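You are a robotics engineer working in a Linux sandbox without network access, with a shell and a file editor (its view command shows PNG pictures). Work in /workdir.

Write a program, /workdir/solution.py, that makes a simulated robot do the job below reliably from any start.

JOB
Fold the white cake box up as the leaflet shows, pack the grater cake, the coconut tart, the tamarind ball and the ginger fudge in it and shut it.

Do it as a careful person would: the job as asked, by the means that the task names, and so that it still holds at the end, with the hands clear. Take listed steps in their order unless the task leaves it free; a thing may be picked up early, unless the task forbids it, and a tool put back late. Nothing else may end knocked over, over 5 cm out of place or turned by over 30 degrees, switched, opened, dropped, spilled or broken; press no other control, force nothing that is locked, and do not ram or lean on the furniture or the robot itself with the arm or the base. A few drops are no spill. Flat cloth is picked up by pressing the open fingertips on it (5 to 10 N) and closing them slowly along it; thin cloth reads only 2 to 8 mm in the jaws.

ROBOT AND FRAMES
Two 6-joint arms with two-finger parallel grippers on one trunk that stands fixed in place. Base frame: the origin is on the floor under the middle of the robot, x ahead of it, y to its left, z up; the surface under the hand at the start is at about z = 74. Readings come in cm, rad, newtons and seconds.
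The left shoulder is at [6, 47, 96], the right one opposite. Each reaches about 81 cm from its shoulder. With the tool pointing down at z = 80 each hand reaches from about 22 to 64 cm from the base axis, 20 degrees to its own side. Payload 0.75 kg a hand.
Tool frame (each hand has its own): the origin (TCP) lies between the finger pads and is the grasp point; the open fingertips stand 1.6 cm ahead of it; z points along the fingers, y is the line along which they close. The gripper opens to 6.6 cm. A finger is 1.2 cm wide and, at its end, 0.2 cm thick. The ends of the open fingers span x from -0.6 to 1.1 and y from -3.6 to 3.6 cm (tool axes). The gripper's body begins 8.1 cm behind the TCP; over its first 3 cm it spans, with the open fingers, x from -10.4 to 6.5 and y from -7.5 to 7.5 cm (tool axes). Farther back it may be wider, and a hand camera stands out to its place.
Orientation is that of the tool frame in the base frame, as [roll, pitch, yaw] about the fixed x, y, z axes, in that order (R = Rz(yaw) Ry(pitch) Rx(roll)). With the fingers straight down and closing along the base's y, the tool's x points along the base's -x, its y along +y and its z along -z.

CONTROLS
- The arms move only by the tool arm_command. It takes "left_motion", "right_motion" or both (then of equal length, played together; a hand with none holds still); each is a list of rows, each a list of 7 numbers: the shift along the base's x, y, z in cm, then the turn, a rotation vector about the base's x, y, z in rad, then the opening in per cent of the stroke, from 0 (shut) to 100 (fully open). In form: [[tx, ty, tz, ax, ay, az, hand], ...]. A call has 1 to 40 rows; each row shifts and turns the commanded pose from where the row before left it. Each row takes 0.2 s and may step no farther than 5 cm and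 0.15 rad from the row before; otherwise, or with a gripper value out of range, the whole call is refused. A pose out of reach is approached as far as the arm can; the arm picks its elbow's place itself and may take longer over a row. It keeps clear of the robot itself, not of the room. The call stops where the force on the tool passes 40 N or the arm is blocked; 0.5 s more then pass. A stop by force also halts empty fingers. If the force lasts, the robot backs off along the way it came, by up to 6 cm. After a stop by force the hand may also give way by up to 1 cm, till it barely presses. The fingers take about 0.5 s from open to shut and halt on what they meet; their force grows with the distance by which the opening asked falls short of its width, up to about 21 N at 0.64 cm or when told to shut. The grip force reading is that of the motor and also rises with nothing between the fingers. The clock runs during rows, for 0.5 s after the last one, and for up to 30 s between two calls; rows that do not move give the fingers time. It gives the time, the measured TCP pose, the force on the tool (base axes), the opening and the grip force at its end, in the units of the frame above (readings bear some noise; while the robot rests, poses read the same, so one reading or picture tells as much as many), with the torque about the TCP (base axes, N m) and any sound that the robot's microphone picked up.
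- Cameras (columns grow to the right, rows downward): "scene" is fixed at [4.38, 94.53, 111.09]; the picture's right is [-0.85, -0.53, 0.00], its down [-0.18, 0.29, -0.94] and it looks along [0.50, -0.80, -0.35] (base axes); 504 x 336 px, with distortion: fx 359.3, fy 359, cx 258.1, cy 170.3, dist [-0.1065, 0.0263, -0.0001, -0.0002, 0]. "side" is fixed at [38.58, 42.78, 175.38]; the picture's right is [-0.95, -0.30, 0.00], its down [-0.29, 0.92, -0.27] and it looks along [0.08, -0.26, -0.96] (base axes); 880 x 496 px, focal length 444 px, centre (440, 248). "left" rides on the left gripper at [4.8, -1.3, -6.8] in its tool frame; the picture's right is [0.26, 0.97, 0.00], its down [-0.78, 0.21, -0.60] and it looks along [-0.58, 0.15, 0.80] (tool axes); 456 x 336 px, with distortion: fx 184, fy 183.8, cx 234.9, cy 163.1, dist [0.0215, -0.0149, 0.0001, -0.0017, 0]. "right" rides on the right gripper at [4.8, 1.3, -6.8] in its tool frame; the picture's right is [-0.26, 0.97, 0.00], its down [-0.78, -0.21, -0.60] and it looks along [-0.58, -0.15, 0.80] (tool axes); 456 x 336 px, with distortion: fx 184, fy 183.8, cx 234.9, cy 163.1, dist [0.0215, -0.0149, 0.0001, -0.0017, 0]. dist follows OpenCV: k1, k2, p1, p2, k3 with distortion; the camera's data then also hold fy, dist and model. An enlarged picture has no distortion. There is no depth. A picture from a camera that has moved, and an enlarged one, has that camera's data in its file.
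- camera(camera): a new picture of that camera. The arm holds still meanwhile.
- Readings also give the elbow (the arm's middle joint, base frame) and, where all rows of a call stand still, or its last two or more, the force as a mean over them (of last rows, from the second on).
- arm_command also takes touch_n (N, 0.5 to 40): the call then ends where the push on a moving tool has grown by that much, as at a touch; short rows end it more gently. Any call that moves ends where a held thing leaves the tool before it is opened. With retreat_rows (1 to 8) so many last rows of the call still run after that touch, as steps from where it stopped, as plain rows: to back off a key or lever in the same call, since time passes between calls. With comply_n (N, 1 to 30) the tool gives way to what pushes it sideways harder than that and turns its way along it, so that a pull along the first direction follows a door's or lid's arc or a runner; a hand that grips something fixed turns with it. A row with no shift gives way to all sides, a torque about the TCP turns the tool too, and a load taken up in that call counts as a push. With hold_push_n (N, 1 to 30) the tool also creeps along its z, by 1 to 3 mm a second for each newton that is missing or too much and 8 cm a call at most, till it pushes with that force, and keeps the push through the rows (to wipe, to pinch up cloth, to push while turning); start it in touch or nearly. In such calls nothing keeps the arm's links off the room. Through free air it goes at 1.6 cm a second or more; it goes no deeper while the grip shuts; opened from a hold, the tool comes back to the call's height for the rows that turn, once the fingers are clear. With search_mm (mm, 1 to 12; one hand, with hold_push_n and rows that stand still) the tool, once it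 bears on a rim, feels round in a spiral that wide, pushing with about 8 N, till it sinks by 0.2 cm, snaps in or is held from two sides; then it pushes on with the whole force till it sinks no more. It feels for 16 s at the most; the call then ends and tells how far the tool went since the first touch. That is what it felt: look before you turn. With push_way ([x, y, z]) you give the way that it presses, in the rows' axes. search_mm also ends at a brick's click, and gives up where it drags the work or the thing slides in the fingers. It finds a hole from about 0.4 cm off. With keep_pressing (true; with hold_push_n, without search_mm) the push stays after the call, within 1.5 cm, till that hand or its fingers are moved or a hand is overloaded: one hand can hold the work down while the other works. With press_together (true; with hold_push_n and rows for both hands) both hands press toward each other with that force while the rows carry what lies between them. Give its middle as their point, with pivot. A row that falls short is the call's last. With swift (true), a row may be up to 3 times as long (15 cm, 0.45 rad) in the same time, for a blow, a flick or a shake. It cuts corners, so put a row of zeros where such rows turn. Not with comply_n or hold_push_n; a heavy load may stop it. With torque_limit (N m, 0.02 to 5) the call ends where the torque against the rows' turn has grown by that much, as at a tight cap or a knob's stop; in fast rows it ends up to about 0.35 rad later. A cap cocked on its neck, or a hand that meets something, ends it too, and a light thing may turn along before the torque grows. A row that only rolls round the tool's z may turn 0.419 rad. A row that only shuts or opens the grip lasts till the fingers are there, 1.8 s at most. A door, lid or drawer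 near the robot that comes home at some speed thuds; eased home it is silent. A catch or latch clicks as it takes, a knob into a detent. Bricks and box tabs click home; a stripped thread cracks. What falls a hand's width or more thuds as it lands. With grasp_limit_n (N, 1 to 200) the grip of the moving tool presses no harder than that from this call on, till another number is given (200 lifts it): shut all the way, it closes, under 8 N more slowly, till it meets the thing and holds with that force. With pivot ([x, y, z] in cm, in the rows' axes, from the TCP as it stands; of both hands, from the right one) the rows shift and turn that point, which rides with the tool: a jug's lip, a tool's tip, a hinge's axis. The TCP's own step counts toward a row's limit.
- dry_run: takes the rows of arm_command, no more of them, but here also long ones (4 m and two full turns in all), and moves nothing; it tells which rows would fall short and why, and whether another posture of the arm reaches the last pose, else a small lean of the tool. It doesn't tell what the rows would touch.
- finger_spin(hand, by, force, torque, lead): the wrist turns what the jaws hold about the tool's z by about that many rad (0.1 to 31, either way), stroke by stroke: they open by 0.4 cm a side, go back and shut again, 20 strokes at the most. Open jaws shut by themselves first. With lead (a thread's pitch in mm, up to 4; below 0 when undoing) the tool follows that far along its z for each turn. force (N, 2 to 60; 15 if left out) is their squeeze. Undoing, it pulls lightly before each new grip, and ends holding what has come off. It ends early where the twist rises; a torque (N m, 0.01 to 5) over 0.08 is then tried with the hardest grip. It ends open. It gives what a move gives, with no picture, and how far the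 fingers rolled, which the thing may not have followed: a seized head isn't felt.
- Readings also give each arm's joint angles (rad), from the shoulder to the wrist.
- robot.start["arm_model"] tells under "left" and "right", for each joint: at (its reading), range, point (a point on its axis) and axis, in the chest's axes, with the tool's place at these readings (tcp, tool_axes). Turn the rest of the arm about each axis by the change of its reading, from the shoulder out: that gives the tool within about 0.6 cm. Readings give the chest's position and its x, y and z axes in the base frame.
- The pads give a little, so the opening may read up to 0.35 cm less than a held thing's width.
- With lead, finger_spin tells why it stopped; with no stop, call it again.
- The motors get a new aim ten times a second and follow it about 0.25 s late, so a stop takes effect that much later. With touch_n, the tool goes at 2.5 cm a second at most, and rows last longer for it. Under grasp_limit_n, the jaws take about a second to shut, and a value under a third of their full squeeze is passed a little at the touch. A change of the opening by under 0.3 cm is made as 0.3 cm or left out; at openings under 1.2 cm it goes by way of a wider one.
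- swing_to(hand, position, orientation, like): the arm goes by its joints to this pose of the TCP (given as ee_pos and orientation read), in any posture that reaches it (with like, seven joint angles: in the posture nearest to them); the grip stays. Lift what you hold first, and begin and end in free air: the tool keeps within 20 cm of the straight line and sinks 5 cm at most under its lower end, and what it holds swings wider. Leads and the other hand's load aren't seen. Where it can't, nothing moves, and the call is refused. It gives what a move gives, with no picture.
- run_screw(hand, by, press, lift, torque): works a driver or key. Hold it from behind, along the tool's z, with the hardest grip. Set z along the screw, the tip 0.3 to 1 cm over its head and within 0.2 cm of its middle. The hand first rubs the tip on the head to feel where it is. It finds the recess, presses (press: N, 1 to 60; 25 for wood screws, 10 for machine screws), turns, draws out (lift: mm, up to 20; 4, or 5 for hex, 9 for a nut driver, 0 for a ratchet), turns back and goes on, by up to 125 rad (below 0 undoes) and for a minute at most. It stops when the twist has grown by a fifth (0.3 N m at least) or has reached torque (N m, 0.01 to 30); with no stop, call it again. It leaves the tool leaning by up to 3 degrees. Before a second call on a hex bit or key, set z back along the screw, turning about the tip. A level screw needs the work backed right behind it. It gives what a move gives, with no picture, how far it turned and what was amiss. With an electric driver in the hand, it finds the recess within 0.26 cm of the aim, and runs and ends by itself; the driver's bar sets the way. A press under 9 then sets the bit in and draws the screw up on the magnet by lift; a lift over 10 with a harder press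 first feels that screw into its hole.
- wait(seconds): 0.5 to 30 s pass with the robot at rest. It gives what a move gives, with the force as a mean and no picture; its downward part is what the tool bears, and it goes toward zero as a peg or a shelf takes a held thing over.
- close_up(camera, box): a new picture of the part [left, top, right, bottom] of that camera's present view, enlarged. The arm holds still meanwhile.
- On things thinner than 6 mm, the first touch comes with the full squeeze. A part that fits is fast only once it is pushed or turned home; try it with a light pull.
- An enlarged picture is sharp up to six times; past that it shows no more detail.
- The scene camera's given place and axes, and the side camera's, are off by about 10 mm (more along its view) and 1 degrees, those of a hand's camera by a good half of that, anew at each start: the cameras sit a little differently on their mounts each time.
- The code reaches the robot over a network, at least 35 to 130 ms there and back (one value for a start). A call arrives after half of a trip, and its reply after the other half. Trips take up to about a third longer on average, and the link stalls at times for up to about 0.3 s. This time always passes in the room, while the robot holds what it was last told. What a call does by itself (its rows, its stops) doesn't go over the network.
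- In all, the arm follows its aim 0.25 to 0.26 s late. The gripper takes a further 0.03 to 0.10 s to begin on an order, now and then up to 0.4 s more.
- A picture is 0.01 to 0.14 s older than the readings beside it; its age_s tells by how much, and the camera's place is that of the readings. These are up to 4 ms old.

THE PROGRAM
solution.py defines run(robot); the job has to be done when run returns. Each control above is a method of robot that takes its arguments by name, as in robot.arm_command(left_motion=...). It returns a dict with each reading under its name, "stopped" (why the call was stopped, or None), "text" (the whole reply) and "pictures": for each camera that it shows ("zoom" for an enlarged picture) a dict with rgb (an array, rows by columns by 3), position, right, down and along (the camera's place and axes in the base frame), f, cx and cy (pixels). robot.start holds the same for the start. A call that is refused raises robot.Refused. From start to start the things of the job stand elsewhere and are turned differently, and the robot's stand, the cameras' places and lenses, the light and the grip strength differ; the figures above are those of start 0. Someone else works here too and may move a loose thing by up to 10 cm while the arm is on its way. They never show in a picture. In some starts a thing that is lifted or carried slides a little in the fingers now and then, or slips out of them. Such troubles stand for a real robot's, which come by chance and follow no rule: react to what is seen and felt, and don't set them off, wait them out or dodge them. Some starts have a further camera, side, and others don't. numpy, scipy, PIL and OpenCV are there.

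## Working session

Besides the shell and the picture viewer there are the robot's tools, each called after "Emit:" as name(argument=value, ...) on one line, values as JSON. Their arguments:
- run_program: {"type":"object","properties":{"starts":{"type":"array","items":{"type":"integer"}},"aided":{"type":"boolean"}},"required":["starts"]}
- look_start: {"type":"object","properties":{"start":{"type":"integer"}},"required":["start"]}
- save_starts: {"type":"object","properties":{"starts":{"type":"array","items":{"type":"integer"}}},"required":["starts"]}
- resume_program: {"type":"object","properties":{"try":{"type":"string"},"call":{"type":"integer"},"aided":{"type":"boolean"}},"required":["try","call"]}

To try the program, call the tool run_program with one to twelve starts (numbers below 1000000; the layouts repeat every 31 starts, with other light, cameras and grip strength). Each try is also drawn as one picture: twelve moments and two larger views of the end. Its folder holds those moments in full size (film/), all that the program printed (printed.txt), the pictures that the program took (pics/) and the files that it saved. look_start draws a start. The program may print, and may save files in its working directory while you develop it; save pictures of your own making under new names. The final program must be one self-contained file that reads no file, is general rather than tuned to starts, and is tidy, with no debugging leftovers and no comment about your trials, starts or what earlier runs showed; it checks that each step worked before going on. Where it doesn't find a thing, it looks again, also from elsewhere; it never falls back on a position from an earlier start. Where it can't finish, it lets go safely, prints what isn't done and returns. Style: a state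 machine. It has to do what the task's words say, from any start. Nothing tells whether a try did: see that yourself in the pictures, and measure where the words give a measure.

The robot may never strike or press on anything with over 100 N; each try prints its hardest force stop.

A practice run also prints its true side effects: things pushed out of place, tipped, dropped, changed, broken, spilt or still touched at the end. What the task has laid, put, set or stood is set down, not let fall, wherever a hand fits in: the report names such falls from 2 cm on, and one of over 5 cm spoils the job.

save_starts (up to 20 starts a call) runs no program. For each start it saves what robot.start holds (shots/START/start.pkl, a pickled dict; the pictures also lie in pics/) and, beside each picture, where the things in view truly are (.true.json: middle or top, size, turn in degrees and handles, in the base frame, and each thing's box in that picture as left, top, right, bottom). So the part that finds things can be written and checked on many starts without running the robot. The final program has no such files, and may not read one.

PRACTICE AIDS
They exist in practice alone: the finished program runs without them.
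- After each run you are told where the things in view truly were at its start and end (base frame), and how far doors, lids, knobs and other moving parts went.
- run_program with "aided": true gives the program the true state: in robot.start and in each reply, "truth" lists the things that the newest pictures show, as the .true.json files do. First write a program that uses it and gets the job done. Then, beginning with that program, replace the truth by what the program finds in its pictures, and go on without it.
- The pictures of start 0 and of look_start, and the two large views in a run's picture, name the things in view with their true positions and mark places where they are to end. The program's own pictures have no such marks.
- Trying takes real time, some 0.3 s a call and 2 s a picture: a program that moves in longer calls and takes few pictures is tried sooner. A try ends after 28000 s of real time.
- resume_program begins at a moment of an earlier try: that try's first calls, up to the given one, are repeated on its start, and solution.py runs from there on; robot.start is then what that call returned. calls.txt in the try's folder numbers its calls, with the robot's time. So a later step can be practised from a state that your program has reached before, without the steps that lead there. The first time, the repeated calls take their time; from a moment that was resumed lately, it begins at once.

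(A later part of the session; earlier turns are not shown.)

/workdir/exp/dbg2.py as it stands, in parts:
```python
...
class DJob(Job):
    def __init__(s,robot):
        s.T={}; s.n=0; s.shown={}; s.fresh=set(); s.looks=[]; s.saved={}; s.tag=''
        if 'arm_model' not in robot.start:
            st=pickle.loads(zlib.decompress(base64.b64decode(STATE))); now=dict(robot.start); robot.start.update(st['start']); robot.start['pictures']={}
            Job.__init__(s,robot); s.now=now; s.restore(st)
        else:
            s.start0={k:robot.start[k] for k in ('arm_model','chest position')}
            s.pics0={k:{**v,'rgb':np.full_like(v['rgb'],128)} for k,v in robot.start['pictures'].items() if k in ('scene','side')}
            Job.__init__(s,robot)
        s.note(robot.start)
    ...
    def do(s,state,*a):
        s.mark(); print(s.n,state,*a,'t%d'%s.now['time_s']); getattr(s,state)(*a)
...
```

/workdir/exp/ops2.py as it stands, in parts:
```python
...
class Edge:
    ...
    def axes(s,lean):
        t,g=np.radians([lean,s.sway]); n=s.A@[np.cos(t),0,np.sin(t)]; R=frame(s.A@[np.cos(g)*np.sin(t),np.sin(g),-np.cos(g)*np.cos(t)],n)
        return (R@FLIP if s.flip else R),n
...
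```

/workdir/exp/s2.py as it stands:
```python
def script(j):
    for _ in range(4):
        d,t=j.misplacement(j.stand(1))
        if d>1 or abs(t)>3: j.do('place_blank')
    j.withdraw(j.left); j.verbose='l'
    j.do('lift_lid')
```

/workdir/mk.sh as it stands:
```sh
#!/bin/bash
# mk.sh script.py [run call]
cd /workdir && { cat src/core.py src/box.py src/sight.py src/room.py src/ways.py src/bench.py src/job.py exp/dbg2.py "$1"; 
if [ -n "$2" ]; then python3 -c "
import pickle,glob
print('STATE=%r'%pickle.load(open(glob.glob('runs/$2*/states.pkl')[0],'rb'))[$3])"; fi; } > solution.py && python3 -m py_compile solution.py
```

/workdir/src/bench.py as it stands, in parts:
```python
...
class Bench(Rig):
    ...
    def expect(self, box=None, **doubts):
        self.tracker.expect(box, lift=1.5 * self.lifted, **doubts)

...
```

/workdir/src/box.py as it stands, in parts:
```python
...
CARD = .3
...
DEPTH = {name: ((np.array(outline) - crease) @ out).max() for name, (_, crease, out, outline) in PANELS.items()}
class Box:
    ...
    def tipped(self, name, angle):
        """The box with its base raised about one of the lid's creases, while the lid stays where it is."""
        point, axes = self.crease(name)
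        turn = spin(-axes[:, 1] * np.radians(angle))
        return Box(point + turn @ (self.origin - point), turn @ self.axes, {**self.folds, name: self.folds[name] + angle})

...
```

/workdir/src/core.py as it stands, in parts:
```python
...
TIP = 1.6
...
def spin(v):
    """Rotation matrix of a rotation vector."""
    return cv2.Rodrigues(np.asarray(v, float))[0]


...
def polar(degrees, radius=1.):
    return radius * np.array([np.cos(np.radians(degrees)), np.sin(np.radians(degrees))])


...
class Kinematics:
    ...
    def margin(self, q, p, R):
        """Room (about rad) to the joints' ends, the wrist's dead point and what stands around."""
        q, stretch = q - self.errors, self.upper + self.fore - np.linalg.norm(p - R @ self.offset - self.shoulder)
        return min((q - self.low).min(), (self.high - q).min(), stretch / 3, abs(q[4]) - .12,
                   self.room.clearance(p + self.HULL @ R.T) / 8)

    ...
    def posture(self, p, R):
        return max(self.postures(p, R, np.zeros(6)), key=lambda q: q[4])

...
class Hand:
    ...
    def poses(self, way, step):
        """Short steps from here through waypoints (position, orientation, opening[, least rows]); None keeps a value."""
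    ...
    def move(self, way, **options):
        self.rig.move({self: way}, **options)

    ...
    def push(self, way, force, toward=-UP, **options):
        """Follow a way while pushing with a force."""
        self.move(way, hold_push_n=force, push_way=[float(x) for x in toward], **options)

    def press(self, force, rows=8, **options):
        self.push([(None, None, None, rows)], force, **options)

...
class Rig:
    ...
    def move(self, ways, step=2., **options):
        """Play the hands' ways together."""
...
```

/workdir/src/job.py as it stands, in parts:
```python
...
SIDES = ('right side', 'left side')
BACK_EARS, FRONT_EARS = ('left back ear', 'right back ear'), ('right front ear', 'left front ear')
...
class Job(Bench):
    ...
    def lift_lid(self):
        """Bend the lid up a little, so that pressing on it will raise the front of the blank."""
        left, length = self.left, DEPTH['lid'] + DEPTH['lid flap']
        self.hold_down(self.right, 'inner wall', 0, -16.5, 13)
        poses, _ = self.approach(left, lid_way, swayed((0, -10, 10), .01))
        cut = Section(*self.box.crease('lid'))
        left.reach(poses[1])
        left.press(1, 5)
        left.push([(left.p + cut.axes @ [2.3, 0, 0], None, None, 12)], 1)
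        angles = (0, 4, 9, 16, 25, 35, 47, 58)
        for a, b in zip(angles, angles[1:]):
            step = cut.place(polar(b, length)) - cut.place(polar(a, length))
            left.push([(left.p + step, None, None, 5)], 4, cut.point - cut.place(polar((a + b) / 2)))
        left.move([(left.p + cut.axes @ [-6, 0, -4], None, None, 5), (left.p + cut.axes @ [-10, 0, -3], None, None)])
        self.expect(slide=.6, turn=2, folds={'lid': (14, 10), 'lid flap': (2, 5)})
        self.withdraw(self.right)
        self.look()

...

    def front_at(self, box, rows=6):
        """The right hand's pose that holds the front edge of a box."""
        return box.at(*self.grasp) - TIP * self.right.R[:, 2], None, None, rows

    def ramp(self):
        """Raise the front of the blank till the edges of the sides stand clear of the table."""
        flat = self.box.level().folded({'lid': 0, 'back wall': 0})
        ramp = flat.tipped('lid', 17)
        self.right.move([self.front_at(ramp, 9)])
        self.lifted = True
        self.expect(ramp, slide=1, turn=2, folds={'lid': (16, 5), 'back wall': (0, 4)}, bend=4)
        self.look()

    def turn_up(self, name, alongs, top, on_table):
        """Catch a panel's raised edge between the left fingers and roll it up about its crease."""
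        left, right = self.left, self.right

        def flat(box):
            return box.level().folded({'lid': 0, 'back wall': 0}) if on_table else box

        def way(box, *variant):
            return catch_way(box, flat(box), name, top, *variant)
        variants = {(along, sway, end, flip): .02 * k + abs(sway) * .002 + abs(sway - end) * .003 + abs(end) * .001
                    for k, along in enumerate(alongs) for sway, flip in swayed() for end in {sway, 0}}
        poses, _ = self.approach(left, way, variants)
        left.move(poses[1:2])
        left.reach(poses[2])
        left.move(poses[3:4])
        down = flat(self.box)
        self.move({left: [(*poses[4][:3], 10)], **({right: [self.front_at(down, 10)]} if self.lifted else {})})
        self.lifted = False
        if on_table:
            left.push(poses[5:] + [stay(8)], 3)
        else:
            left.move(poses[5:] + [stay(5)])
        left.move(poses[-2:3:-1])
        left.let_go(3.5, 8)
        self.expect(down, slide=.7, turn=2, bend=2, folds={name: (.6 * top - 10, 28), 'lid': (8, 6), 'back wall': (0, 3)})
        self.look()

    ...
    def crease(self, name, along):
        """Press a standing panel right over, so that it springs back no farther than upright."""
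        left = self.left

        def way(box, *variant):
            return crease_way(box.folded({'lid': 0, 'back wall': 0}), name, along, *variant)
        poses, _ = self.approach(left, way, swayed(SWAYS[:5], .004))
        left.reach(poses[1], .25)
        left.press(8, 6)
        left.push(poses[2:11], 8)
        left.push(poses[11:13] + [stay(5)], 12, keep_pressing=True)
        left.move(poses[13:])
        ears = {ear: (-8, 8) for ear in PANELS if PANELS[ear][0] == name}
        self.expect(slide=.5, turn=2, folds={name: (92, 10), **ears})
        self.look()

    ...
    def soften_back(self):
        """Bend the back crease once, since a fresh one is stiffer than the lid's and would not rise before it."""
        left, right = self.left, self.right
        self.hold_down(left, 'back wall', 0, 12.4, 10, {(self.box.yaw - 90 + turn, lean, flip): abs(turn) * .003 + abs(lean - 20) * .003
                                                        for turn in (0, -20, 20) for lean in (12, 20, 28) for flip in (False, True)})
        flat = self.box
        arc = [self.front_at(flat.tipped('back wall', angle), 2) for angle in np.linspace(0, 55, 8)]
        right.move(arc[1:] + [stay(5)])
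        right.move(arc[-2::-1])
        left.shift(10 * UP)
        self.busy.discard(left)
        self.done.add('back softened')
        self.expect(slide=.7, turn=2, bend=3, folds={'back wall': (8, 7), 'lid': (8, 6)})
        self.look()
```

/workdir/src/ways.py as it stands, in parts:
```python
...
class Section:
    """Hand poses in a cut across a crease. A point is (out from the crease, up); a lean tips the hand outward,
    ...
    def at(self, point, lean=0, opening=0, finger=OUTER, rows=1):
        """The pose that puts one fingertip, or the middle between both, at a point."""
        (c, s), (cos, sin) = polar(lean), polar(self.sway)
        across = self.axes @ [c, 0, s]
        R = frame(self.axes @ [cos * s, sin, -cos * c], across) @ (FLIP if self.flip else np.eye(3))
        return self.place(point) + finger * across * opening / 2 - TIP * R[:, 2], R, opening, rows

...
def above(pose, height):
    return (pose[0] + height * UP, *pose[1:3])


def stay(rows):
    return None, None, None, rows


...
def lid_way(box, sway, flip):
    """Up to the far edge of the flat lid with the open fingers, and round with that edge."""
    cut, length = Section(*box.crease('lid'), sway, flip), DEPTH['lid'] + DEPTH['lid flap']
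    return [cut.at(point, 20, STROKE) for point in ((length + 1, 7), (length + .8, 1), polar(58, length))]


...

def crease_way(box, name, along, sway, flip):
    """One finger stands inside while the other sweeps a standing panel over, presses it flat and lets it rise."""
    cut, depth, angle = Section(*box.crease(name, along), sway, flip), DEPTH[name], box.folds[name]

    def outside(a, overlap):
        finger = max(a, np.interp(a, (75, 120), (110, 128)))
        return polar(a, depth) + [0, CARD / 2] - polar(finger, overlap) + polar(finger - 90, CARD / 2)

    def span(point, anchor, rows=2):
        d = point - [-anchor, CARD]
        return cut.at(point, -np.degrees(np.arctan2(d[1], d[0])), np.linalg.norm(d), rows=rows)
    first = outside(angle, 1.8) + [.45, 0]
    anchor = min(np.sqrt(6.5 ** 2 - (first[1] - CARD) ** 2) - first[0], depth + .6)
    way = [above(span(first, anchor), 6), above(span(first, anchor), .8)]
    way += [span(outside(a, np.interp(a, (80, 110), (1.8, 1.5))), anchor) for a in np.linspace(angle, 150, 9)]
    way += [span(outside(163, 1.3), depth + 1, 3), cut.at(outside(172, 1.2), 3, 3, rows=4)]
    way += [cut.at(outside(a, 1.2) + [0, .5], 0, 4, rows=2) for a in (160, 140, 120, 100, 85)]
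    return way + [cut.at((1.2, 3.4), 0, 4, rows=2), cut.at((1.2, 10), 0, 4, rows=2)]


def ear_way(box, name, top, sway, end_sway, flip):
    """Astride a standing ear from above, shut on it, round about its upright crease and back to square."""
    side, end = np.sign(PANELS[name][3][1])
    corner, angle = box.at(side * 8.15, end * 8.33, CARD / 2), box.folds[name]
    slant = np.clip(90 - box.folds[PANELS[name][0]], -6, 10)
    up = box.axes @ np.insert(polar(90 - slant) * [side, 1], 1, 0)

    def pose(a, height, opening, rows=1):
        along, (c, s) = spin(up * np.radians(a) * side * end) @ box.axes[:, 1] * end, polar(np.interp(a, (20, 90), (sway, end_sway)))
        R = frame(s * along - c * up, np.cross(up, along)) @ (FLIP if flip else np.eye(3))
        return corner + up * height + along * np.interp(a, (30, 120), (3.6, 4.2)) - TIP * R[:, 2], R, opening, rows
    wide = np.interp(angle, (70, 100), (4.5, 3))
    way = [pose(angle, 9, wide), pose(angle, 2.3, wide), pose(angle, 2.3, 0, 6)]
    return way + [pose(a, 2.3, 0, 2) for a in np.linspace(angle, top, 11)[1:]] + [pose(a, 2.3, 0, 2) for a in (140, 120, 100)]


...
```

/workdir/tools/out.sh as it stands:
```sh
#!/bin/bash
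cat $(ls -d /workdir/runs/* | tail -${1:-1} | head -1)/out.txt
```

Emit:
resume_program(try="113_start0", call=78, aided=true)

```text
start 0: the program ran to its end; ended at 97 s after 0 calls; force stops 0; side effects: none; picture: runs/114_start0/film.png
truly, at the start (base frame, cm): white cake box middle [41.0, 19.8, 74.1], turned 17.0 degrees; grater cake middle [45.0, -8.2, 75.5], turned -69.0 degrees; white cake box inside top [41.0, 19.9, 74.3], turned 17.0 degrees; coconut tart middle [47.3, -15.9, 75.4], turned -73.0 degrees; tamarind ball middle [53.0, -5.7, 75.7], turned -73.0 degrees; ginger fudge middle [55.4, -13.4, 75.4], turned 7.0 degrees; white cake box left side middle [30.9, 16.7, 74.1], turned to 0.0 degrees (shut 90.0, open 0.0); white cake box left front ear middle [34.1, 5.9, 74.1], turned to -0.0 degrees (shut 90.0, open 0.0); white cake box front wall middle [44.2, 9.1, 74.1], turned to -0.0 degrees (shut 90.0, open 0.0); white cake box wall top middle [45.0, 6.4, 74.1], turned to -0.0 degrees (shut 90.0, open 0.0); white cake box left back ear middle [27.7, 27.3, 74.1], turned to 0.0 degrees (shut 90.0, open 0.0); cooling tray middle [50.2, -10.8, 74.6], turned -73.0 degrees; white cake box inner wall middle [45.8, 3.8, 74.1], turned to 0.0 degrees (shut 90.0, open 0.0); white cake box back wall middle [37.9, 30.4, 74.1], turned to -0.0 degrees (shut 90.0, open 0.0); white cake box right side middle [51.2, 22.8, 74.1], turned to 0.0 degrees (shut 90.0, open 0.0); white cake box right front ear middle [54.4, 12.0, 74.1], turned to -0.0 degrees (shut 90.0, open 0.0)
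truly, at the end (base frame, cm): white cake box middle [43.9, 22.5, 74.1], turned 15.0 degrees; grater cake middle [45.0, -8.2, 75.5], turned -69.0 degrees; white cake box inside top [43.8, 22.6, 74.3], turned 15.0 degrees; coconut tart middle [47.3, -15.9, 75.4], turned -73.0 degrees; tamarind ball middle [53.0, -5.7, 75.7], turned -73.0 degrees; ginger fudge middle [55.4, -13.4, 75.4], turned 7.0 degrees; white cake box left back ear middle [30.8, 30.5, 74.2], turned to 0.1 degrees (shut 90.0, open 0.0); white cake box left lid wing middle [29.0, 41.4, 74.2], turned to 0.0 degrees (shut 90.0, open 0.0); white cake box back wall middle [41.1, 33.2, 74.2], turned to 0.0 degrees (shut 90.0, open 0.0); white cake box lid middle [38.4, 43.5, 74.2], turned to -0.0 degrees (shut 90.0, open 0.0); cooling tray middle [50.2, -10.8, 74.6], turned -73.0 degrees; white cake box left side middle [33.6, 19.8, 74.2], turned to 0.2 degrees (shut 90.0, open 0.0); white cake box right lid wing middle [47.6, 46.2, 74.2], turned to 0.0 degrees (shut 90.0, open 0.0); white cake box lid flap middle [35.9, 53.3, 74.1], turned to 0.0 degrees (shut 90.0, open 0.0); white cake box right back ear middle [51.4, 35.8, 74.2], turned to 0.1 degrees (shut 90.0, open 0.0); white cake box right side middle [54.2, 25.1, 74.2], turned to 0.1 degrees (shut 90.0, open 0.0)
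truly, parts that move: white cake box left side turns from 90 (shut) to 0 (open) degrees: 0 at the start, 0 to 0.2 on the way, 0.2 at the end; white cake box left front ear turns from 90 (shut) to 0 (open) degrees: -0 at the start, -0 to -0 on the way, -0 at the end; white cake box front wall turns from 90 (shut) to 0 (open) degrees: -0 at the start, -0 to -0 on the way, 0 at the end; white cake box wall top turns from 90 (shut) to 0 (open) degrees: -0 at the start, -0 to -0 on the way, 0 at the end; white cake box left back ear turns from 90 (shut) to 0 (open) degrees: 0 at the start, 0 to 0.1 on the way, 0.1 at the end; white cake box inner wall turns from 90 (shut) to 0 (open) degrees: 0 at the start, 0 to 0 on the way, -0 at the end; white cake box back wall turns from 90 (shut) to 0 (open) degrees: -0 at the start, -0 to 0.1 on the way, 0 at the end; white cake box right side turns from 90 (shut) to 0 (open) degrees: 0 at the start, 0 to 0.1 on the way, 0.1 at the end
```

```bash
cd /workdir; tools/out.sh
```

```text
EXC 0 Traceback (most recent call last):
  File "solution.py", line 1334, in run
    try: script(j)
         ~~~~~~^^^
  File "solution.py", line 1339, in script
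    d,t=j.misplacement(j.stand(1))
                       ~~~~~~~^^^
  File "solution.py", line 1133, in stand
    return self.box.stood(*{1: (42.5, 22.5, 8), 2: (39, 20, -12), 3: (36.5, 11, -12)}[phase])
           ^^^^^^^^^^^^^^
AttributeError: 'NoneType' object has no attribute 'stood'

END 0
```

```bash
cd /workdir; sed -i "s/if 'arm_model' not in robot.start:/if 'STATE' in globals():/" exp/dbg2.py; ./mk.sh exp/s2.py 113 78
```

```text
(no output)
```

Emit:
resume_program(try="113_start0", call=78, aided=true)

```text
start 0: the program ran to its end; ended at 160 s after 56 calls; force stops 0; side effects: none; picture: runs/115_start0/film.png
truly, at the start (base frame, cm): white cake box middle [41.0, 19.8, 74.1], turned 17.0 degrees; grater cake middle [45.0, -8.2, 75.5], turned -69.0 degrees; white cake box inside top [41.0, 19.9, 74.3], turned 17.0 degrees; coconut tart middle [47.3, -15.9, 75.4], turned -73.0 degrees; tamarind ball middle [53.0, -5.7, 75.7], turned -73.0 degrees; ginger fudge middle [55.4, -13.4, 75.4], turned 7.0 degrees; white cake box left side middle [30.9, 16.7, 74.1], turned to 0.0 degrees (shut 90.0, open 0.0); white cake box left front ear middle [34.1, 5.9, 74.1], turned to -0.0 degrees (shut 90.0, open 0.0); white cake box front wall middle [44.2, 9.1, 74.1], turned to -0.0 degrees (shut 90.0, open 0.0); white cake box wall top middle [45.0, 6.4, 74.1], turned to -0.0 degrees (shut 90.0, open 0.0); white cake box left back ear middle [27.7, 27.3, 74.1], turned to 0.0 degrees (shut 90.0, open 0.0); cooling tray middle [50.2, -10.8, 74.6], turned -73.0 degrees; white cake box inner wall middle [45.8, 3.8, 74.1], turned to 0.0 degrees (shut 90.0, open 0.0); white cake box back wall middle [37.9, 30.4, 74.1], turned to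 -0.0 degrees (shut 90.0, open 0.0); white cake box right side middle [51.2, 22.8, 74.1], turned to 0.0 degrees (shut 90.0, open 0.0); white cake box right front ear middle [54.4, 12.0, 74.1], turned to -0.0 degrees (shut 90.0, open 0.0)
truly, at the end (base frame, cm): white cake box middle [43.1, 23.0, 74.2], turned 9.0 degrees; grater cake middle [45.0, -8.2, 75.5], turned -69.0 degrees; white cake box inside top [43.1, 23.1, 74.3], turned 9.0 degrees; coconut tart middle [47.3, -15.9, 75.4], turned -73.0 degrees; tamarind ball middle [53.0, -5.7, 75.7], turned -73.0 degrees; ginger fudge middle [55.4, -13.4, 75.4], turned 7.0 degrees; white cake box lid middle [39.5, 44.4, 74.1], turned to 0.0 degrees (shut 90.0, open 0.0); white cake box lid flap middle [37.9, 54.4, 74.1], turned to -0.0 degrees (shut 90.0, open 0.0); white cake box right lid wing middle [49.0, 46.3, 74.2], turned to 0.0 degrees (shut 90.0, open 0.0); white cake box left lid wing middle [30.0, 43.2, 74.2], turned to 0.0 degrees (shut 90.0, open 0.0); white cake box back wall middle [41.3, 34.0, 74.2], turned to -0.0 degrees (shut 90.0, open 0.0); white cake box right back ear middle [51.7, 35.6, 74.2], turned to 0.1 degrees (shut 90.0, open 0.0); white cake box left back ear middle [30.8, 32.2, 74.2], turned to 0.1 degrees (shut 90.0, open 0.0); cooling tray middle [50.2, -10.8, 74.6], turned -73.0 degrees; white cake box right side middle [53.6, 24.7, 74.2], turned to 0.1 degrees (shut 90.0, open 0.0); white cake box left side middle [32.6, 21.2, 74.2], turned to 0.2 degrees (shut 90.0, open 0.0)
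truly, parts that move: white cake box left side turns from 90 (shut) to 0 (open) degrees: 0 at the start, 0 to 0.2 on the way, 0.2 at the end; white cake box left front ear turns from 90 (shut) to 0 (open) degrees: -0 at the start, -0 to -0 on the way, 0 at the end; white cake box front wall turns from 90 (shut) to 0 (open) degrees: -0 at the start, -0 to -0 on the way, -0 at the end; white cake box wall top turns from 90 (shut) to 0 (open) degrees: -0 at the start, -0.2 to -0 on the way, -0.2 at the end; white cake box left back ear turns from 90 (shut) to 0 (open) degrees: 0 at the start, 0 to 0.1 on the way, 0.1 at the end; white cake box inner wall turns from 90 (shut) to 0 (open) degrees: 0 at the start, 0 to 0.2 on the way, 0.2 at the end; white cake box back wall turns from 90 (shut) to 0 (open) degrees: -0 at the start, -0 to -0 on the way, -0 at the end; white cake box right side turns from 90 (shut) to 0 (open) degrees: 0 at the start, 0 to 0.1 on the way, 0.1 at the end
```

```bash
cd /workdir; tools/out.sh
```

```text
78 place_blank t97
   82 0.98 0.3s (43.5 22.0 14) d[-0.4 -0.5  0. ] -1
      l [-45, 10, 1] m0.30
   91 0.98 0.2s (41.8 21.9 11) d[-0.4 -0.5  0. ] -1
91 place_blank t109
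   95 0.97 0.2s (41.7 22.0 11) d[-0.5 -0.4  0.1] -1
      l [12, 0, 1] m0.41
   103 0.98 0.3s (42.3 22.2 9) d[-0.5 -0.4 -0. ] -0
104 lift_lid t124
   109 0.98 0.3s (42.3 22.2 9) d[-0.5 -0.4 -0.1] -0
      r [54, 35, 1] m0.23
      114  l w6.60 (-0.3 28.4 9.4) (-0.4 34.6 7.2) F -7 -2 3
   118 0.97 0.3s (42.6 22.9 9) d[-0.6 -0.3 -0.1] -1
      119  l w6.60 (-0.1 28.6 9.4) (-0.0 34.8 7.2) F -8 -3 1
      l [0, 1] m0.63
      120  l w6.60 (-0.1 28.3 3.6) (-0.1 34.5 1.5) F 3 2 3
      121  l w6.60 (-0.1 28.2 3.3) (-0.2 34.4 1.2) F 3 1 5
      122  l w6.60 (0.1 26.1 3.1) (0.0 32.3 0.9) F 6 2 -1
      123  l w6.60 (-0.3 25.0 4.0) (-0.4 31.2 1.8) F 1 1 -6
      124  l w6.60 (0.2 23.9 5.8) (0.2 30.1 3.6) F -2 1 -7
      125  l w6.60 (0.3 22.5 7.9) (0.3 28.7 5.7) F -2 0 -8
      126  l w6.60 (0.3 20.4 10.5) (0.3 26.6 8.4) F -1 1 -7
      127  l w6.60 (0.3 17.9 13.0) (0.3 24.1 10.9) F -2 1 -7
      128  l w6.60 (0.4 14.5 15.5) (0.3 20.8 13.5) F -1 1 -8
      129  l w6.60 (0.4 10.8 17.0) (0.3 17.1 15.0) F -2 1 -7
      130  l w6.60 (0.3 20.8 14.3) (0.3 27.1 12.3) F -1 0 -8
   134 0.98 0.6s (42.6 22.7 9) d[-0.5 -0.3 -0.1] 0
END 134
```

```bash
cd /workdir; python3 - <<'E'
s=open('src/ways.py').read()
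s=s.replace("((length + 1, 7), (length + .8, 1), polar(58, length))","((length + 1, 7), (length + .8, .3), polar(58, length))")
open('src/ways.py','w').write(s)
s=open('src/job.py').read()
s=s.replace("""        left.press(1, 5)
        left.push([(left.p + cut.axes @ [2.3, 0, 0], None, None, 12)], 1)""","""        left.press(3, 6)
        left.push([(left.p + cut.axes @ [2.3, 0, 0], None, None, 12)], 1.5)""")
open('src/job.py','w').write(s)
E
cat > exp/s2.py <<'E'
def script(j):
    j.verbose='l'
    j.do('lift_lid'); j.verbose='lr'; j.do('take_front')
    j.do('raise_side',SIDES[0]); j.verbose=''; j.do('raise_side',SIDES[1])
    for n in SIDES: j.do('crease',n,0)
    for n in BACK_EARS: j.do('turn_ear',n)
    j.do('soften_back')
E
./mk.sh exp/s2.py 115 104
```

```text
(no output)
```

Emit:
resume_program(try="115_start0", call=104, aided=true)

```text
start 0: the program ran to its end; ended at 244 s after 102 calls; force stops 0; side effects: sweet box inner is still touched; picture: runs/116_start0/film.png
truly, at the start (base frame, cm): white cake box middle [41.0, 19.8, 74.1], turned 17.0 degrees; grater cake middle [45.0, -8.2, 75.5], turned -69.0 degrees; white cake box inside top [41.0, 19.9, 74.3], turned 17.0 degrees; coconut tart middle [47.3, -15.9, 75.4], turned -73.0 degrees; tamarind ball middle [53.0, -5.7, 75.7], turned -73.0 degrees; ginger fudge middle [55.4, -13.4, 75.4], turned 7.0 degrees; white cake box left side middle [30.9, 16.7, 74.1], turned to 0.0 degrees (shut 90.0, open 0.0); white cake box left front ear middle [34.1, 5.9, 74.1], turned to -0.0 degrees (shut 90.0, open 0.0); white cake box front wall middle [44.2, 9.1, 74.1], turned to -0.0 degrees (shut 90.0, open 0.0); white cake box wall top middle [45.0, 6.4, 74.1], turned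 to -0.0 degrees (shut 90.0, open 0.0); white cake box left back ear middle [27.7, 27.3, 74.1], turned to 0.0 degrees (shut 90.0, open 0.0); cooling tray middle [50.2, -10.8, 74.6], turned -73.0 degrees; white cake box inner wall middle [45.8, 3.8, 74.1], turned to 0.0 degrees (shut 90.0, open 0.0); white cake box back wall middle [37.9, 30.4, 74.1], turned to -0.0 degrees (shut 90.0, open 0.0); white cake box right side middle [51.2, 22.8, 74.1], turned to 0.0 degrees (shut 90.0, open 0.0); white cake box right front ear middle [54.4, 12.0, 74.1], turned to -0.0 degrees (shut 90.0, open 0.0)
truly, at the end (base frame, cm): white cake box middle [43.4, 22.6, 74.1], turned 10.0 degrees; grater cake middle [45.0, -8.2, 75.5], turned -69.0 degrees; white cake box inside top [43.4, 22.7, 74.3], turned 10.0 degrees; coconut tart middle [47.3, -15.9, 75.4], turned -73.0 degrees; tamarind ball middle [53.0, -5.7, 75.7], turned -73.0 degrees; ginger fudge middle [55.4, -13.4, 75.4], turned 7.0 degrees; white cake box inner wall middle [46.1, 6.9, 76.2], turned to 34.8 degrees (shut 90.0, open 0.0); white cake box wall top middle [45.8, 8.9, 74.3], turned to 11.3 degrees (shut 90.0, open 0.0); white cake box left front ear middle [36.6, 10.0, 76.5], turned to -1.4 degrees (shut 90.0, open 0.0); white cake box front wall middle [45.3, 11.6, 74.2], turned to 1.1 degrees (shut 90.0, open 0.0); white cake box left side middle [34.7, 21.1, 76.5], turned to 74.5 degrees (shut 90.0, open 0.0); white cake box right front ear middle [54.2, 13.0, 76.4], turned to -1.0 degrees (shut 90.0, open 0.0); white cake box left back ear middle [32.8, 32.0, 76.5], turned to -1.1 degrees (shut 90.0, open 0.0); cooling tray middle [50.2, -10.8, 74.6], turned -73.0 degrees; white cake box back wall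 middle [41.5, 33.5, 74.1], turned to -0.0 degrees (shut 90.0, open 0.0); white cake box right side middle [52.3, 24.1, 76.5], turned to 69.9 degrees (shut 90.0, open 0.0)
truly, parts that move: white cake box left side turns from 90 (shut) to 0 (open) degrees: 0 at the start, 0 to 137.4 on the way, 74.5 at the end; white cake box left front ear turns from 90 (shut) to 0 (open) degrees: -0 at the start, -4 to 0.4 on the way, -1.4 at the end; white cake box front wall turns from 90 (shut) to 0 (open) degrees: -0 at the start, -0 to 11.9 on the way, 1.1 at the end; white cake box wall top turns from 90 (shut) to 0 (open) degrees: -0 at the start, -0.3 to 14.8 on the way, 11.3 at the end; white cake box left back ear turns from 90 (shut) to 0 (open) degrees: 0 at the start, -3.8 to 6 on the way, -1.1 at the end; white cake box inner wall turns from 90 (shut) to 0 (open) degrees: 0 at the start, 0 to 34.8 on the way, 34.8 at the end; white cake box back wall turns from 90 (shut) to 0 (open) degrees: -0 at the start, -2.7 to 4.7 on the way, -0 at the end; white cake box right side turns from 90 (shut) to 0 (open) degrees: 0 at the start, 0 to 139 on the way, 69.9 at the end
```

```bash
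cd /workdir; tools/out.sh
```

```text
104 lift_lid t124
   109 0.98 0.3s (42.3 22.2 9) d[-0.5 -0.4 -0. ] -0
      r [54, 35, 1] m0.23
      114  l w6.60 (-0.3 28.5 9.4) (-0.4 34.7 7.2) F -9 -3 2
   118 0.97 0.3s (42.6 22.9 9) d[-0.5 -0.3 -0.1] -1
      119  l w6.60 (-0.1 28.5 9.5) (-0.0 34.8 7.3) F -9 -3 2
      l [0, 1] m0.61
      120  l w6.60 (-0.1 28.4 2.9) (-0.2 34.6 0.8) F 3 2 4
      121  l w6.60 (-0.2 28.4 2.3) (-0.2 34.6 0.1) F 1 2 9
      122  l w6.60 (0.3 27.5 2.2) (0.2 33.8 0.1) F 4 17 8
      123  l w6.60 (-0.4 27.4 2.8) (-0.4 33.7 0.7) F 1 6 -7
      124  l w6.60 (-0.4 27.3 4.5) (-0.5 33.5 2.4) F -2 8 -8
      125  l w6.60 (0.1 26.8 7.0) (0.1 33.1 4.9) F -3 8 -7
      126  l w6.60 (0.2 25.8 10.1) (0.2 32.0 8.1) F -1 10 -3
      127  l w6.60 (0.2 24.0 13.2) (0.2 30.2 11.2) F -3 8 -3
      128  l w6.60 (0.3 21.3 16.5) (0.3 27.5 14.5) F -5 10 1
      129  l w6.60 (0.4 18.0 19.1) (0.3 24.2 17.1) F -6 9 6
      130  l w6.60 (0.0 27.1 15.7) (0.0 33.3 13.6) F -9 -4 -2
   134 0.97 0.6s (42.8 22.4 9) d[-0.5 -0.4 -0.1] 0 lid=15/17
134 take_front t160
      135  l w0.00 (-0.1 24.6 10.5) F 2 0 5
   138 0.97 0.2s (42.8 22.4 9) d[-0.5 -0.4 -0. ] 0
      139  l w0.00 (0.1 24.5 10.5) F -10 3 -1
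      l [0, 0, 1] m0.54
      140  l w0.00 (-0.3 24.5 4.9) F 2 -2 5
      141  l w0.00 (0.3 24.6 4.7) F -7 1 3
      142  l w0.00 (0.8 24.6 0.3) F 0 1 5
   145 0.95 0.2s (42.8 22.5 9) d[-0.5 -0.4  0. ] 0 lid=7/8
      146  r w6.60 (-4.3 -19.8 4.0) (-4.3 -14.7 8.2) F -9 -7 5
   150 0.95 0.3s (42.8 22.5 9) d[-0.5 -0.4  0. ] 0
      151  r w6.60 (-3.7 -19.5 4.9) (-3.7 -14.5 9.2) F -4 -3 -2
      r [-10, 0] m0.31
      152  r w6.60 (-4.1 -19.8 0.6) (-4.1 -14.8 4.9) F -1 -2 3
      153  r w6.60 (-4.0 -17.1 0.6) (-4.0 -12.0 4.9) F -10 -9 4
      154  r w0.31 (-4.4 -15.8 2.2) F 10 14 -6
      155  l w0.00 (0.2 24.5 9.8) F -2 0 -8
   159 0.96 1.2s (43.1 21.5 9) d[-0.5 -0.3 -0. ] 0 fwall=7/5 top=16/15 inner=21/26
159 raise_side right side t182
      160  r w0.20 (-3.8 -13.7 9.9) F 1 1 -7
   164 0.97 1.1s (43.1 22.4 10) d[-0.5 -0.3 -0. ] -0 top=12/7 inner=17/19 lid=16/16
      165  l w6.60 (9.3 0.1 8.4) (15.2 -0.6 5.5) F 5 -1 3
   169 0.94 0.9s (43.1 22.5 10) d[-0.5 -0.4  0.1] -0
      170  l w6.60 (9.4 -0.2 9.2) (15.3 -1.0 6.4) F 4 -3 -5
      l [-2, 10, 10, 1] m0.17
      171  l w6.60 (7.1 -1.4 4.4) (13.1 -2.1 1.8) F 19 -6 -2
      172  l w6.60 (6.5 -1.6 4.7) (12.5 -2.4 2.1) F 11 -3 -4
      173  l w6.60 (6.2 -1.7 4.4) (12.2 -2.5 1.7) F -2 2 7
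      174  l w0.65 (9.0 -0.8 5.9) F 18 -7 -5
      175  l w0.24 (8.0 -2.2 2.3) F 14 -10 -5
      175  r w0.20 (-4.2 -15.6 2.2) F 1 2 4
      176  l w0.24 (6.7 -2.7 1.5) F -1 -4 5
      177  l w0.20 (8.4 -2.7 2.3) F -8 -2 15
      178  l w3.50 (7.0 0.6 8.1) (10.4 0.6 7.7) F -1 0 -5
   182 0.89 2.6s (43.2 21.7 10) d[-0.5 -0.3 -0. ] 0 top=16/12 inner=17/32 Rside=74/75
182 raise_side left side t212
   187 0.88 1.0s (43.2 22.9 10) d[-0.5 -0.3  0. ] 0 top=14/6 inner=15/24
   192 0.89 1.0s (43.2 22.9 10) d[-0.5 -0.4  0. ] 0 top=15/6 inner=14/24
      l [-2, 10, 0, 0] m0.19
   206 0.86 3.0s (43.0 22.3 10) d[-0.4 -0.3  0.1] -0 top=18/11 inner=16/35 Lside=74/74 Rside=71/70
206 crease right side 0 t244
EXC 206 ~~~~~^^^^
  File "solution.py", line 1226, in crease
    poses, _ = self.approach(left, way, swayed(SWAYS[:5], .004))
               ~~~~~~~~~~~~~^^^^^^^^^^^^^^^^^^^^^^^^^^^^^^^^^^^^
  File "solution.py", line 1323, in approach
    poses,v=Job.approach(s,hand,way,variants); m=hand.kin.follow(hand.q,poses)[1]
            ~~~~~~~~~~~~^^^^^^^^^^^^^^^^^^^^^
  File "solution.py", line 1021, in approach
    raise Setback('no way for the %s arm' % hand.name)
<run_path>.Setback: no way for the left arm

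END 206
```

```bash
cd /workdir; python3 - <<'E'
s=open('src/ways.py').read()
a=s.index('def crease_way'); b=s.index('def ear_way')
s=s[:a]+'''def crease_way(box, name, along, sway, flip):
    """One finger stands inside while the other sweeps a standing panel over, presses it flat and lets it rise."""
    cut, depth, angle = Section(*box.crease(name, along), sway, flip), DEPTH[name], box.folds[name]

    def outside(a):
        finger, overlap = max(a, np.interp(a, (75, 120), (110, 128))), np.interp(a, (80, 110, 172), (1.8, 1.5, 1.2))
        return polar(a, depth) + [0, CARD / 2] - polar(finger, overlap) + polar(finger - 90, CARD / 2)

    def span(point):
        d = point - [-anchor, CARD]
        return point, -np.degrees(np.arctan2(d[1], d[0])), np.linalg.norm(d)
    first = outside(angle) + [.45, 0]
    anchor = min(np.sqrt(6.5 ** 2 - (first[1] - CARD) ** 2) - first[0], depth + .6)
    last = next(a for a in range(150, 90, -5) if span(outside(a))[1] > -40 or a == 95)
    way = [above(cut.at(*span(first)), height) for height in (6, .6)]
    way += [cut.at(*span(outside(a)), rows=2) for a in np.linspace(angle, last, 8)]
    way += [cut.at(outside(last + (165 - last) * k), span(outside(last))[1] * (1 - k), 4, rows=3) for k in (.33, .67, 1)]
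    way.append(cut.at(outside(172), 3, 3, rows=4))
    way += [cut.at(outside(a) + [0, .5], 0, 4, rows=2) for a in (160, 140, 120, 100, 85)]
    return way + [cut.at((1.2, 3.4), 0, 4, rows=2), cut.at((1.2, 10), 0, 4, rows=2)]


'''+s[b:]
open('src/ways.py','w').write(s)
s=open('src/job.py').read()
s=s.replace('''        left.push(poses[2:11], 8)
        left.push(poses[11:13] + [stay(5)], 12, keep_pressing=True)
        left.move(poses[13:])
''','''        left.push(poses[2:10], 8)
        left.move(poses[10:13])
        left.push([poses[13], stay(5)], 12, keep_pressing=True)
        left.move(poses[14:])
''')
s=s.replace('''        self.expect(ramp, slide=1, turn=2, folds={'lid': (16, 5), 'back wall': (0, 4)}, bend=4)''','''        self.expect(ramp, slide=1, turn=2, folds={'lid': (16, 5), 'back wall': (0, 4), 'wall top': (6, 5), 'inner wall': (21, 5)}, bend=3)''')
s=s.replace('''        self.expect(down, slide=.7, turn=2, bend=2, folds={name: (.6 * top - 10, 28), 'lid': (8, 6), 'back wall': (0, 3)})''',
'''        held = {'wall top': (12, 5), 'inner wall': (32, 5)} if name in SIDES else {}
        self.expect(down, slide=.7, turn=2, bend=2, folds={name: (.6 * top - 10, 28), 'lid': (8, 6), 'back wall': (0, 3), **held})''')
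open('src/job.py','w').write(s)
E
cat > exp/s2.py <<'E'
def script(j):
    j.expect(folds={'inner wall':(34,4),'wall top':(11,4)})
    j.verbose='l'
    for n in SIDES: j.do('crease',n,0); j.verbose=''
    j.verbose='l'
    for n in BACK_EARS: j.do('turn_ear',n); j.verbose=''
    j.verbose='lr'; j.do('soften_back')
E
./mk.sh exp/s2.py 116 206
```

```text
(no output)
```

Emit:
resume_program(try="116_start0", call=206, aided=true)

```text
start 0: the program ran to its end; ended at 349 s after 73 calls; force stops 0; side effects: sweet box inner is still touched; sweet box back is still touched; picture: runs/117_start0/film.png
truly, at the start (base frame, cm): white cake box middle [41.0, 19.8, 74.1], turned 17.0 degrees; grater cake middle [45.0, -8.2, 75.5], turned -69.0 degrees; white cake box inside top [41.0, 19.9, 74.3], turned 17.0 degrees; coconut tart middle [47.3, -15.9, 75.4], turned -73.0 degrees; tamarind ball middle [53.0, -5.7, 75.7], turned -73.0 degrees; ginger fudge middle [55.4, -13.4, 75.4], turned 7.0 degrees; white cake box left side middle [30.9, 16.7, 74.1], turned to 0.0 degrees (shut 90.0, open 0.0); white cake box left front ear middle [34.1, 5.9, 74.1], turned to -0.0 degrees (shut 90.0, open 0.0); white cake box front wall middle [44.2, 9.1, 74.1], turned to -0.0 degrees (shut 90.0, open 0.0); white cake box wall top middle [45.0, 6.4, 74.1], turned to -0.0 degrees (shut 90.0, open 0.0); white cake box left back ear middle [27.7, 27.3, 74.1], turned to 0.0 degrees (shut 90.0, open 0.0); cooling tray middle [50.2, -10.8, 74.6], turned -73.0 degrees; white cake box inner wall middle [45.8, 3.8, 74.1], turned to 0.0 degrees (shut 90.0, open 0.0); white cake box back wall middle [37.9, 30.4, 74.1], turned to -0.0 degrees (shut 90.0, open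 0.0); white cake box right side middle [51.2, 22.8, 74.1], turned to 0.0 degrees (shut 90.0, open 0.0); white cake box right front ear middle [54.4, 12.0, 74.1], turned to -0.0 degrees (shut 90.0, open 0.0)
truly, at the end (base frame, cm): white cake box middle [43.7, 26.0, 81.1], turned 11.0 degrees; grater cake middle [45.0, -8.2, 75.5], turned -69.0 degrees; white cake box inside top [43.7, 26.2, 81.1], turned 11.0 degrees; coconut tart middle [47.3, -15.9, 75.4], turned -73.0 degrees; tamarind ball middle [53.0, -5.7, 75.7], turned -73.0 degrees; ginger fudge middle [55.4, -13.4, 75.4], turned 7.0 degrees; white cake box back wall middle [42.3, 33.5, 74.1], turned to 53.3 degrees (shut 90.0, open 0.0); white cake box inner wall middle [45.7, 15.9, 94.2], turned to 6.4 degrees (shut 90.0, open 0.0); white cake box wall top middle [45.3, 17.7, 92.1], turned to -6.1 degrees (shut 90.0, open 0.0); white cake box left back ear middle [36.5, 32.2, 75.9], turned to 83.8 degrees (shut 90.0, open 0.0); white cake box right back ear middle [48.0, 34.4, 75.9], turned to 85.3 degrees (shut 90.0, open 0.0); white cake box front wall middle [45.0, 19.4, 90.0], turned to -2.4 degrees (shut 90.0, open 0.0); white cake box left front ear middle [36.2, 19.7, 91.6], turned to -1.3 degrees (shut 90.0, open 0.0); white cake box lid middle [40.3, 43.7, 75.7], turned to 11.1 degrees (shut 90.0, open 0.0); white cake box left lid wing middle [30.8, 42.2, 75.8], turned to 0.5 degrees (shut 90.0, open 0.0); white cake box right lid wing middle [49.6, 45.9, 75.8], turned to 0.4 degrees (shut 90.0, open 0.0)
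truly, parts that move: white cake box left side turns from 90 (shut) to 0 (open) degrees: 0 at the start, 0 to 143 on the way, 80.4 at the end; white cake box left front ear turns from 90 (shut) to 0 (open) degrees: -0 at the start, -13.8 to 0.4 on the way, -1.3 at the end; white cake box front wall turns from 90 (shut) to 0 (open) degrees: -0 at the start, -2.4 to 11.9 on the way, -2.4 at the end; white cake box wall top turns from 90 (shut) to 0 (open) degrees: -0 at the start, -6.1 to 14.8 on the way, -6.1 at the end; white cake box left back ear turns from 90 (shut) to 0 (open) degrees: 0 at the start, -14.1 to 151.8 on the way, 83.8 at the end; white cake box inner wall turns from 90 (shut) to 0 (open) degrees: 0 at the start, 0 to 39.3 on the way, 6.4 at the end; white cake box back wall turns from 90 (shut) to 0 (open) degrees: -0 at the start, -2.7 to 53.3 on the way, 53.3 at the end; white cake box right side turns from 90 (shut) to 0 (open) degrees: 0 at the start, 0 to 144.3 on the way, 80.7 at the end
```

```bash
cd /workdir; tools/out.sh
```

```text
206 crease right side 0 t244
      207  l w6.46 (5.1 -0.1 6.2) (10.9 -0.1 9.0) F -5 5 3
   211 0.89 0.4s (42.9 22.3 10) d[-0.5 -0.3 -0. ] -0 top=10/11 inner=34/35 lid=12/? Lside=74/74 Rside=70/70
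      212  l w6.46 (5.0 0.1 6.2) (10.9 0.1 9.0) F -9 8 1
      l [0, 1] m0.38
      213  l w6.46 (5.1 0.2 1.0) (10.9 0.2 3.9) F 2 -3 3
      214  l w6.46 (5.4 -0.1 0.9) (11.2 -0.0 3.8) F -8 9 3
      215  l w6.46 (5.5 -0.1 0.3) (11.3 -0.1 3.2) F -9 8 13
      216  l w4.66 (6.0 -0.3 0.3) (9.2 -0.2 3.7) F 8 -3 11
      217  l w4.18 (1.4 0.4 1.7) (5.6 0.4 1.8) F -2 10 18
      218  l w3.23 (2.1 0.4 1.8) (5.3 0.4 1.7) F 5 10 15
      219  l w3.94 (2.9 -0.4 8.1) (6.8 -0.5 7.9) F -2 2 -6
   223 0.91 1.5s (41.4 22.2 15) d[-0.4 -0.4 -0. ] 0 Rside=83/83 Rfear=-3/-4 Rbear=-5/-5
223 crease left side 0 t264
   228 0.87 0.3s (41.3 22.3 15) d[-0.5 -0.3 -0. ] 0
      l [0, 0] m0.39
   239 0.92 1.5s (43.6 21.9 9) d[-0.5 -0.3 -0. ] -0 Lside=81/82
239 turn_ear left back ear t285
      240  l w4.59 (-7.3 12.0 9.6) (-11.9 12.0 9.0) F 6 -7 -2
   244 0.92 0.3s (43.6 22.0 9) d[-0.5 -0.2 -0. ] -0
      245  l w4.59 (-7.2 11.9 9.5) (-11.7 12.0 8.8) F 7 -7 -2
      l [0, 0, 0] m0.31
      246  l w4.59 (-6.2 11.8 3.0) (-10.7 11.8 2.3) F 0 -2 5
      247  l w0.34 (-6.9 5.0 2.7) F 7 0 8
      248  l w0.37 (-6.9 5.0 2.7) F 6 0 8
      249  l w0.20 (-4.8 7.4 2.9) F 8 -4 1
      250  l w2.99 (-6.6 5.5 10.3) (-6.0 8.4 10.4) F -1 1 -6
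   254 0.92 2.1s (43.6 21.9 9) d[-0.5 -0.3 -0. ] -0 Lbear=85/85
254 turn_ear right back ear t309
   259 0.92 0.4s (43.6 21.9 9) d[-0.5 -0.3 -0. ] -0
      l [0, 0, 1] m0.46
   270 0.89 1.9s (43.4 22.0 9) d[-0.5 -0.3 -0. ] 0 inner=33/39 Rbear=87/86
270 soften_back t334
      271  l w0.00 (-0.3 12.4 7.7) F 0 -1 1
   275 0.88 0.3s (43.4 22.0 9) d[-0.5 -0.3 -0. ] 0
      276  l w0.00 (-0.1 12.4 7.5) F 0 0 4
      l [-81, 20, 0] m0.42
      277  l w0.00 (0.1 12.4 1.7) F 2 -1 3
      278  l w0.00 (0.1 12.5 0.3) F -2 1 14
      279  r w0.20 (-3.1 -5.9 19.8) F -2 -7 5
  ! 279 right an: row 14 (row 14: the arm is stretched; short by 1.5 cm and 0.0 rad)
EXC 279 e_s']); getattr(s,state)(*a)
                                                         ~~~~~~~~~~~~~~~~^^^^
  File "solution.py", line 1262, in soften_back
    right.move(arc[1:] + [stay(5)])
    ~~~~~~~~~~^^^^^^^^^^^^^^^^^^^^^
  File "solution.py", line 204, in move
    self.rig.move({self: way}, **options)
    ~~~~~~~~~~~~~^^^^^^^^^^^^^^^^^^^^^^^^
  File "solution.py", line 271, in move
    raise Setback(reply['stopped'] or 'a pose was out of reach')
<run_path>.Setback: a pose was out of reach

END 279
```

```bash
cd /workdir; python3 - <<'E'
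s=open('src/ways.py').read()
a=s.index('def crease_way'); b=s.index('def ear_way')
s=s[:a]+'''def crease_way(box, name, along, sway, flip):
    """One finger stands inside while the other sweeps a standing panel over, presses it flat and lets it rise."""
    cut, depth, angle = Section(*box.crease(name, along), sway, flip), DEPTH[name], box.folds[name]

    def outside(a, lean):
        finger, overlap = max(a, 90 - lean), np.interp(a, (80, 110, 172), (1.8, 1.5, 1.2))
        return polar(a, depth) + [0, CARD / 2] - polar(finger, overlap) + polar(finger - 90, CARD / 2)

    def sweep(a, clear=0.):
        lean, least = -20, np.interp(a, (135, 172), (-45, 0))
        for _ in range(3):
            point = outside(a, lean) + [clear, 0]
            span = point - [-anchor, CARD]
            lean = max(least, -np.degrees(np.arctan2(span[1], span[0])))
        return cut.at(point, lean, np.linalg.norm(span) if lean > least else 2.6, rows=2)
    first = outside(angle, -22) + [.45, 0]
    anchor = min(np.sqrt(6.5 ** 2 - (first[1] - CARD) ** 2) - first[0], depth + .6)
    way = [above(sweep(angle, .45), height) for height in (6, .5)] + [sweep(a) for a in np.linspace(angle, 172, 12)]
    way += [cut.at(outside(a, 0) + [0, .5], 0, 4, rows=2) for a in (160, 140, 120, 100)]
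    return way + [cut.at((1.2, 3.4), 0, 4, rows=3), cut.at((1.2, 10), 0, 4, rows=2)]


'''+s[b:]
open('src/ways.py','w').write(s)
s=open('src/job.py').read()
s=s.replace('''        left.push(poses[2:10], 8)
        left.move(poses[10:13])
        left.push([poses[13], stay(5)], 12, keep_pressing=True)
''','''        left.push(poses[2:7], 8)
        left.push(poses[7:11], 7)
        left.push(poses[11:14] + [stay(6)], 12, keep_pressing=True)
''')
s=s.replace('''        arc = [self.front_at(flat.tipped('back wall', angle), 2) for angle in np.linspace(0, 55, 8)]
''','''        arc = [self.front_at(flat.tipped('back wall', angle), 2, angle / 6) for angle in np.linspace(0, 52, 8)]
        arc = [pose for pose in arc if right.kin.margin(right.kin.posture(*pose[:2]), *pose[:2]) > 0]
''')
s=s.replace('''    def front_at(self, box, rows=6):
        """The right hand's pose that holds the front edge of a box."""
        return box.at(*self.grasp) - TIP * self.right.R[:, 2], None, None, rows
''','''    def front_at(self, box, rows, lean=0.):
        """The right hand's pose that holds the front edge of a box."""
        R = spin(-box.axes[:, 0] * np.radians(-lean)) @ self.right.R
        return box.at(*self.grasp) - TIP * R[:, 2], R, None, rows
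''').replace("spin(-box.axes[:, 0] * np.radians(-lean))","spin(box.axes[:, 0] * np.radians(lean))")
open('src/job.py','w').write(s)
E
cat > exp/s2.py <<'E'
def script(j):
    j.expect(folds={'inner wall':(34,4),'wall top':(11,4)})
    j.verbose='l'
    for n in SIDES: j.do('crease',n,0)
    j.verbose=''
    for n in BACK_EARS: j.do('turn_ear',n)
    j.verbose='r'; j.do('soften_back')
E
./mk.sh exp/s2.py 116 206
```

```text
(no output)
```

Emit:
resume_program(try="116_start0", call=206, aided=true)

```text
start 0: the program ran to its end; ended at 357 s after 81 calls; force stops 0; side effects: sweet box inner is still touched; picture: runs/118_start0/film.png
truly, at the start (base frame, cm): white cake box middle [41.0, 19.8, 74.1], turned 17.0 degrees; grater cake middle [45.0, -8.2, 75.5], turned -69.0 degrees; white cake box inside top [41.0, 19.9, 74.3], turned 17.0 degrees; coconut tart middle [47.3, -15.9, 75.4], turned -73.0 degrees; tamarind ball middle [53.0, -5.7, 75.7], turned -73.0 degrees; ginger fudge middle [55.4, -13.4, 75.4], turned 7.0 degrees; white cake box left side middle [30.9, 16.7, 74.1], turned to 0.0 degrees (shut 90.0, open 0.0); white cake box left front ear middle [34.1, 5.9, 74.1], turned to -0.0 degrees (shut 90.0, open 0.0); white cake box front wall middle [44.2, 9.1, 74.1], turned to -0.0 degrees (shut 90.0, open 0.0); white cake box wall top middle [45.0, 6.4, 74.1], turned to -0.0 degrees (shut 90.0, open 0.0); white cake box left back ear middle [27.7, 27.3, 74.1], turned to 0.0 degrees (shut 90.0, open 0.0); cooling tray middle [50.2, -10.8, 74.6], turned -73.0 degrees; white cake box inner wall middle [45.8, 3.8, 74.1], turned to 0.0 degrees (shut 90.0, open 0.0); white cake box back wall middle [37.9, 30.4, 74.1],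 turned to -0.0 degrees (shut 90.0, open 0.0); white cake box right side middle [51.2, 22.8, 74.1], turned to 0.0 degrees (shut 90.0, open 0.0); white cake box right front ear middle [54.4, 12.0, 74.1], turned to -0.0 degrees (shut 90.0, open 0.0)
truly, at the end (base frame, cm): white cake box middle [44.5, 21.9, 74.3], turned 6.0 degrees; grater cake middle [45.0, -8.2, 75.5], turned -69.0 degrees; white cake box inside top [44.4, 22.1, 74.5], turned 6.0 degrees; coconut tart middle [47.3, -15.9, 75.4], turned -73.0 degrees; tamarind ball middle [53.0, -5.7, 75.7], turned -73.0 degrees; ginger fudge middle [55.4, -13.4, 75.4], turned 7.0 degrees; white cake box inner wall middle [46.0, 6.1, 76.5], turned to 30.8 degrees (shut 90.0, open 0.0); white cake box wall top middle [45.9, 8.1, 74.7], turned to 13.6 degrees (shut 90.0, open 0.0); white cake box left front ear middle [36.8, 9.8, 76.6], turned to -1.2 degrees (shut 90.0, open 0.0); white cake box front wall middle [45.6, 10.8, 74.5], turned to 2.2 degrees (shut 90.0, open 0.0); white cake box right back ear middle [49.4, 31.0, 77.3], turned to 85.5 degrees (shut 90.0, open 0.0); white cake box back wall middle [43.3, 32.9, 74.6], turned to 6.6 degrees (shut 90.0, open 0.0); white cake box left back ear middle [37.5, 29.8, 77.2], turned to 83.9 degrees (shut 90.0, open 0.0); white cake box lid middle [42.3, 43.1, 77.2], turned to 10.8 degrees (shut 90.0, open 0.0); white cake box right front ear middle [54.3, 11.6, 76.9], turned to -3.7 degrees (shut 90.0, open 0.0); white cake box right lid wing middle [51.8, 44.4, 77.5], turned to 0.4 degrees (shut 90.0, open 0.0)
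truly, parts that move: white cake box left side turns from 90 (shut) to 0 (open) degrees: 0 at the start, 0 to 134 on the way, 76.5 at the end; white cake box left front ear turns from 90 (shut) to 0 (open) degrees: -0 at the start, -2.2 to -0 on the way, -1.2 at the end; white cake box front wall turns from 90 (shut) to 0 (open) degrees: -0 at the start, -3 to 2.2 on the way, 2.2 at the end; white cake box wall top turns from 90 (shut) to 0 (open) degrees: -0 at the start, -6.7 to 13.6 on the way, 13.6 at the end; white cake box left back ear turns from 90 (shut) to 0 (open) degrees: 0 at the start, -1.4 to 152.1 on the way, 83.9 at the end; white cake box inner wall turns from 90 (shut) to 0 (open) degrees: 0 at the start, -8.9 to 39.1 on the way, 30.8 at the end; white cake box back wall turns from 90 (shut) to 0 (open) degrees: -0 at the start, -2.3 to 60.5 on the way, 6.6 at the end; white cake box right side turns from 90 (shut) to 0 (open) degrees: 0 at the start, 0 to 144.2 on the way, 79.7 at the end
```

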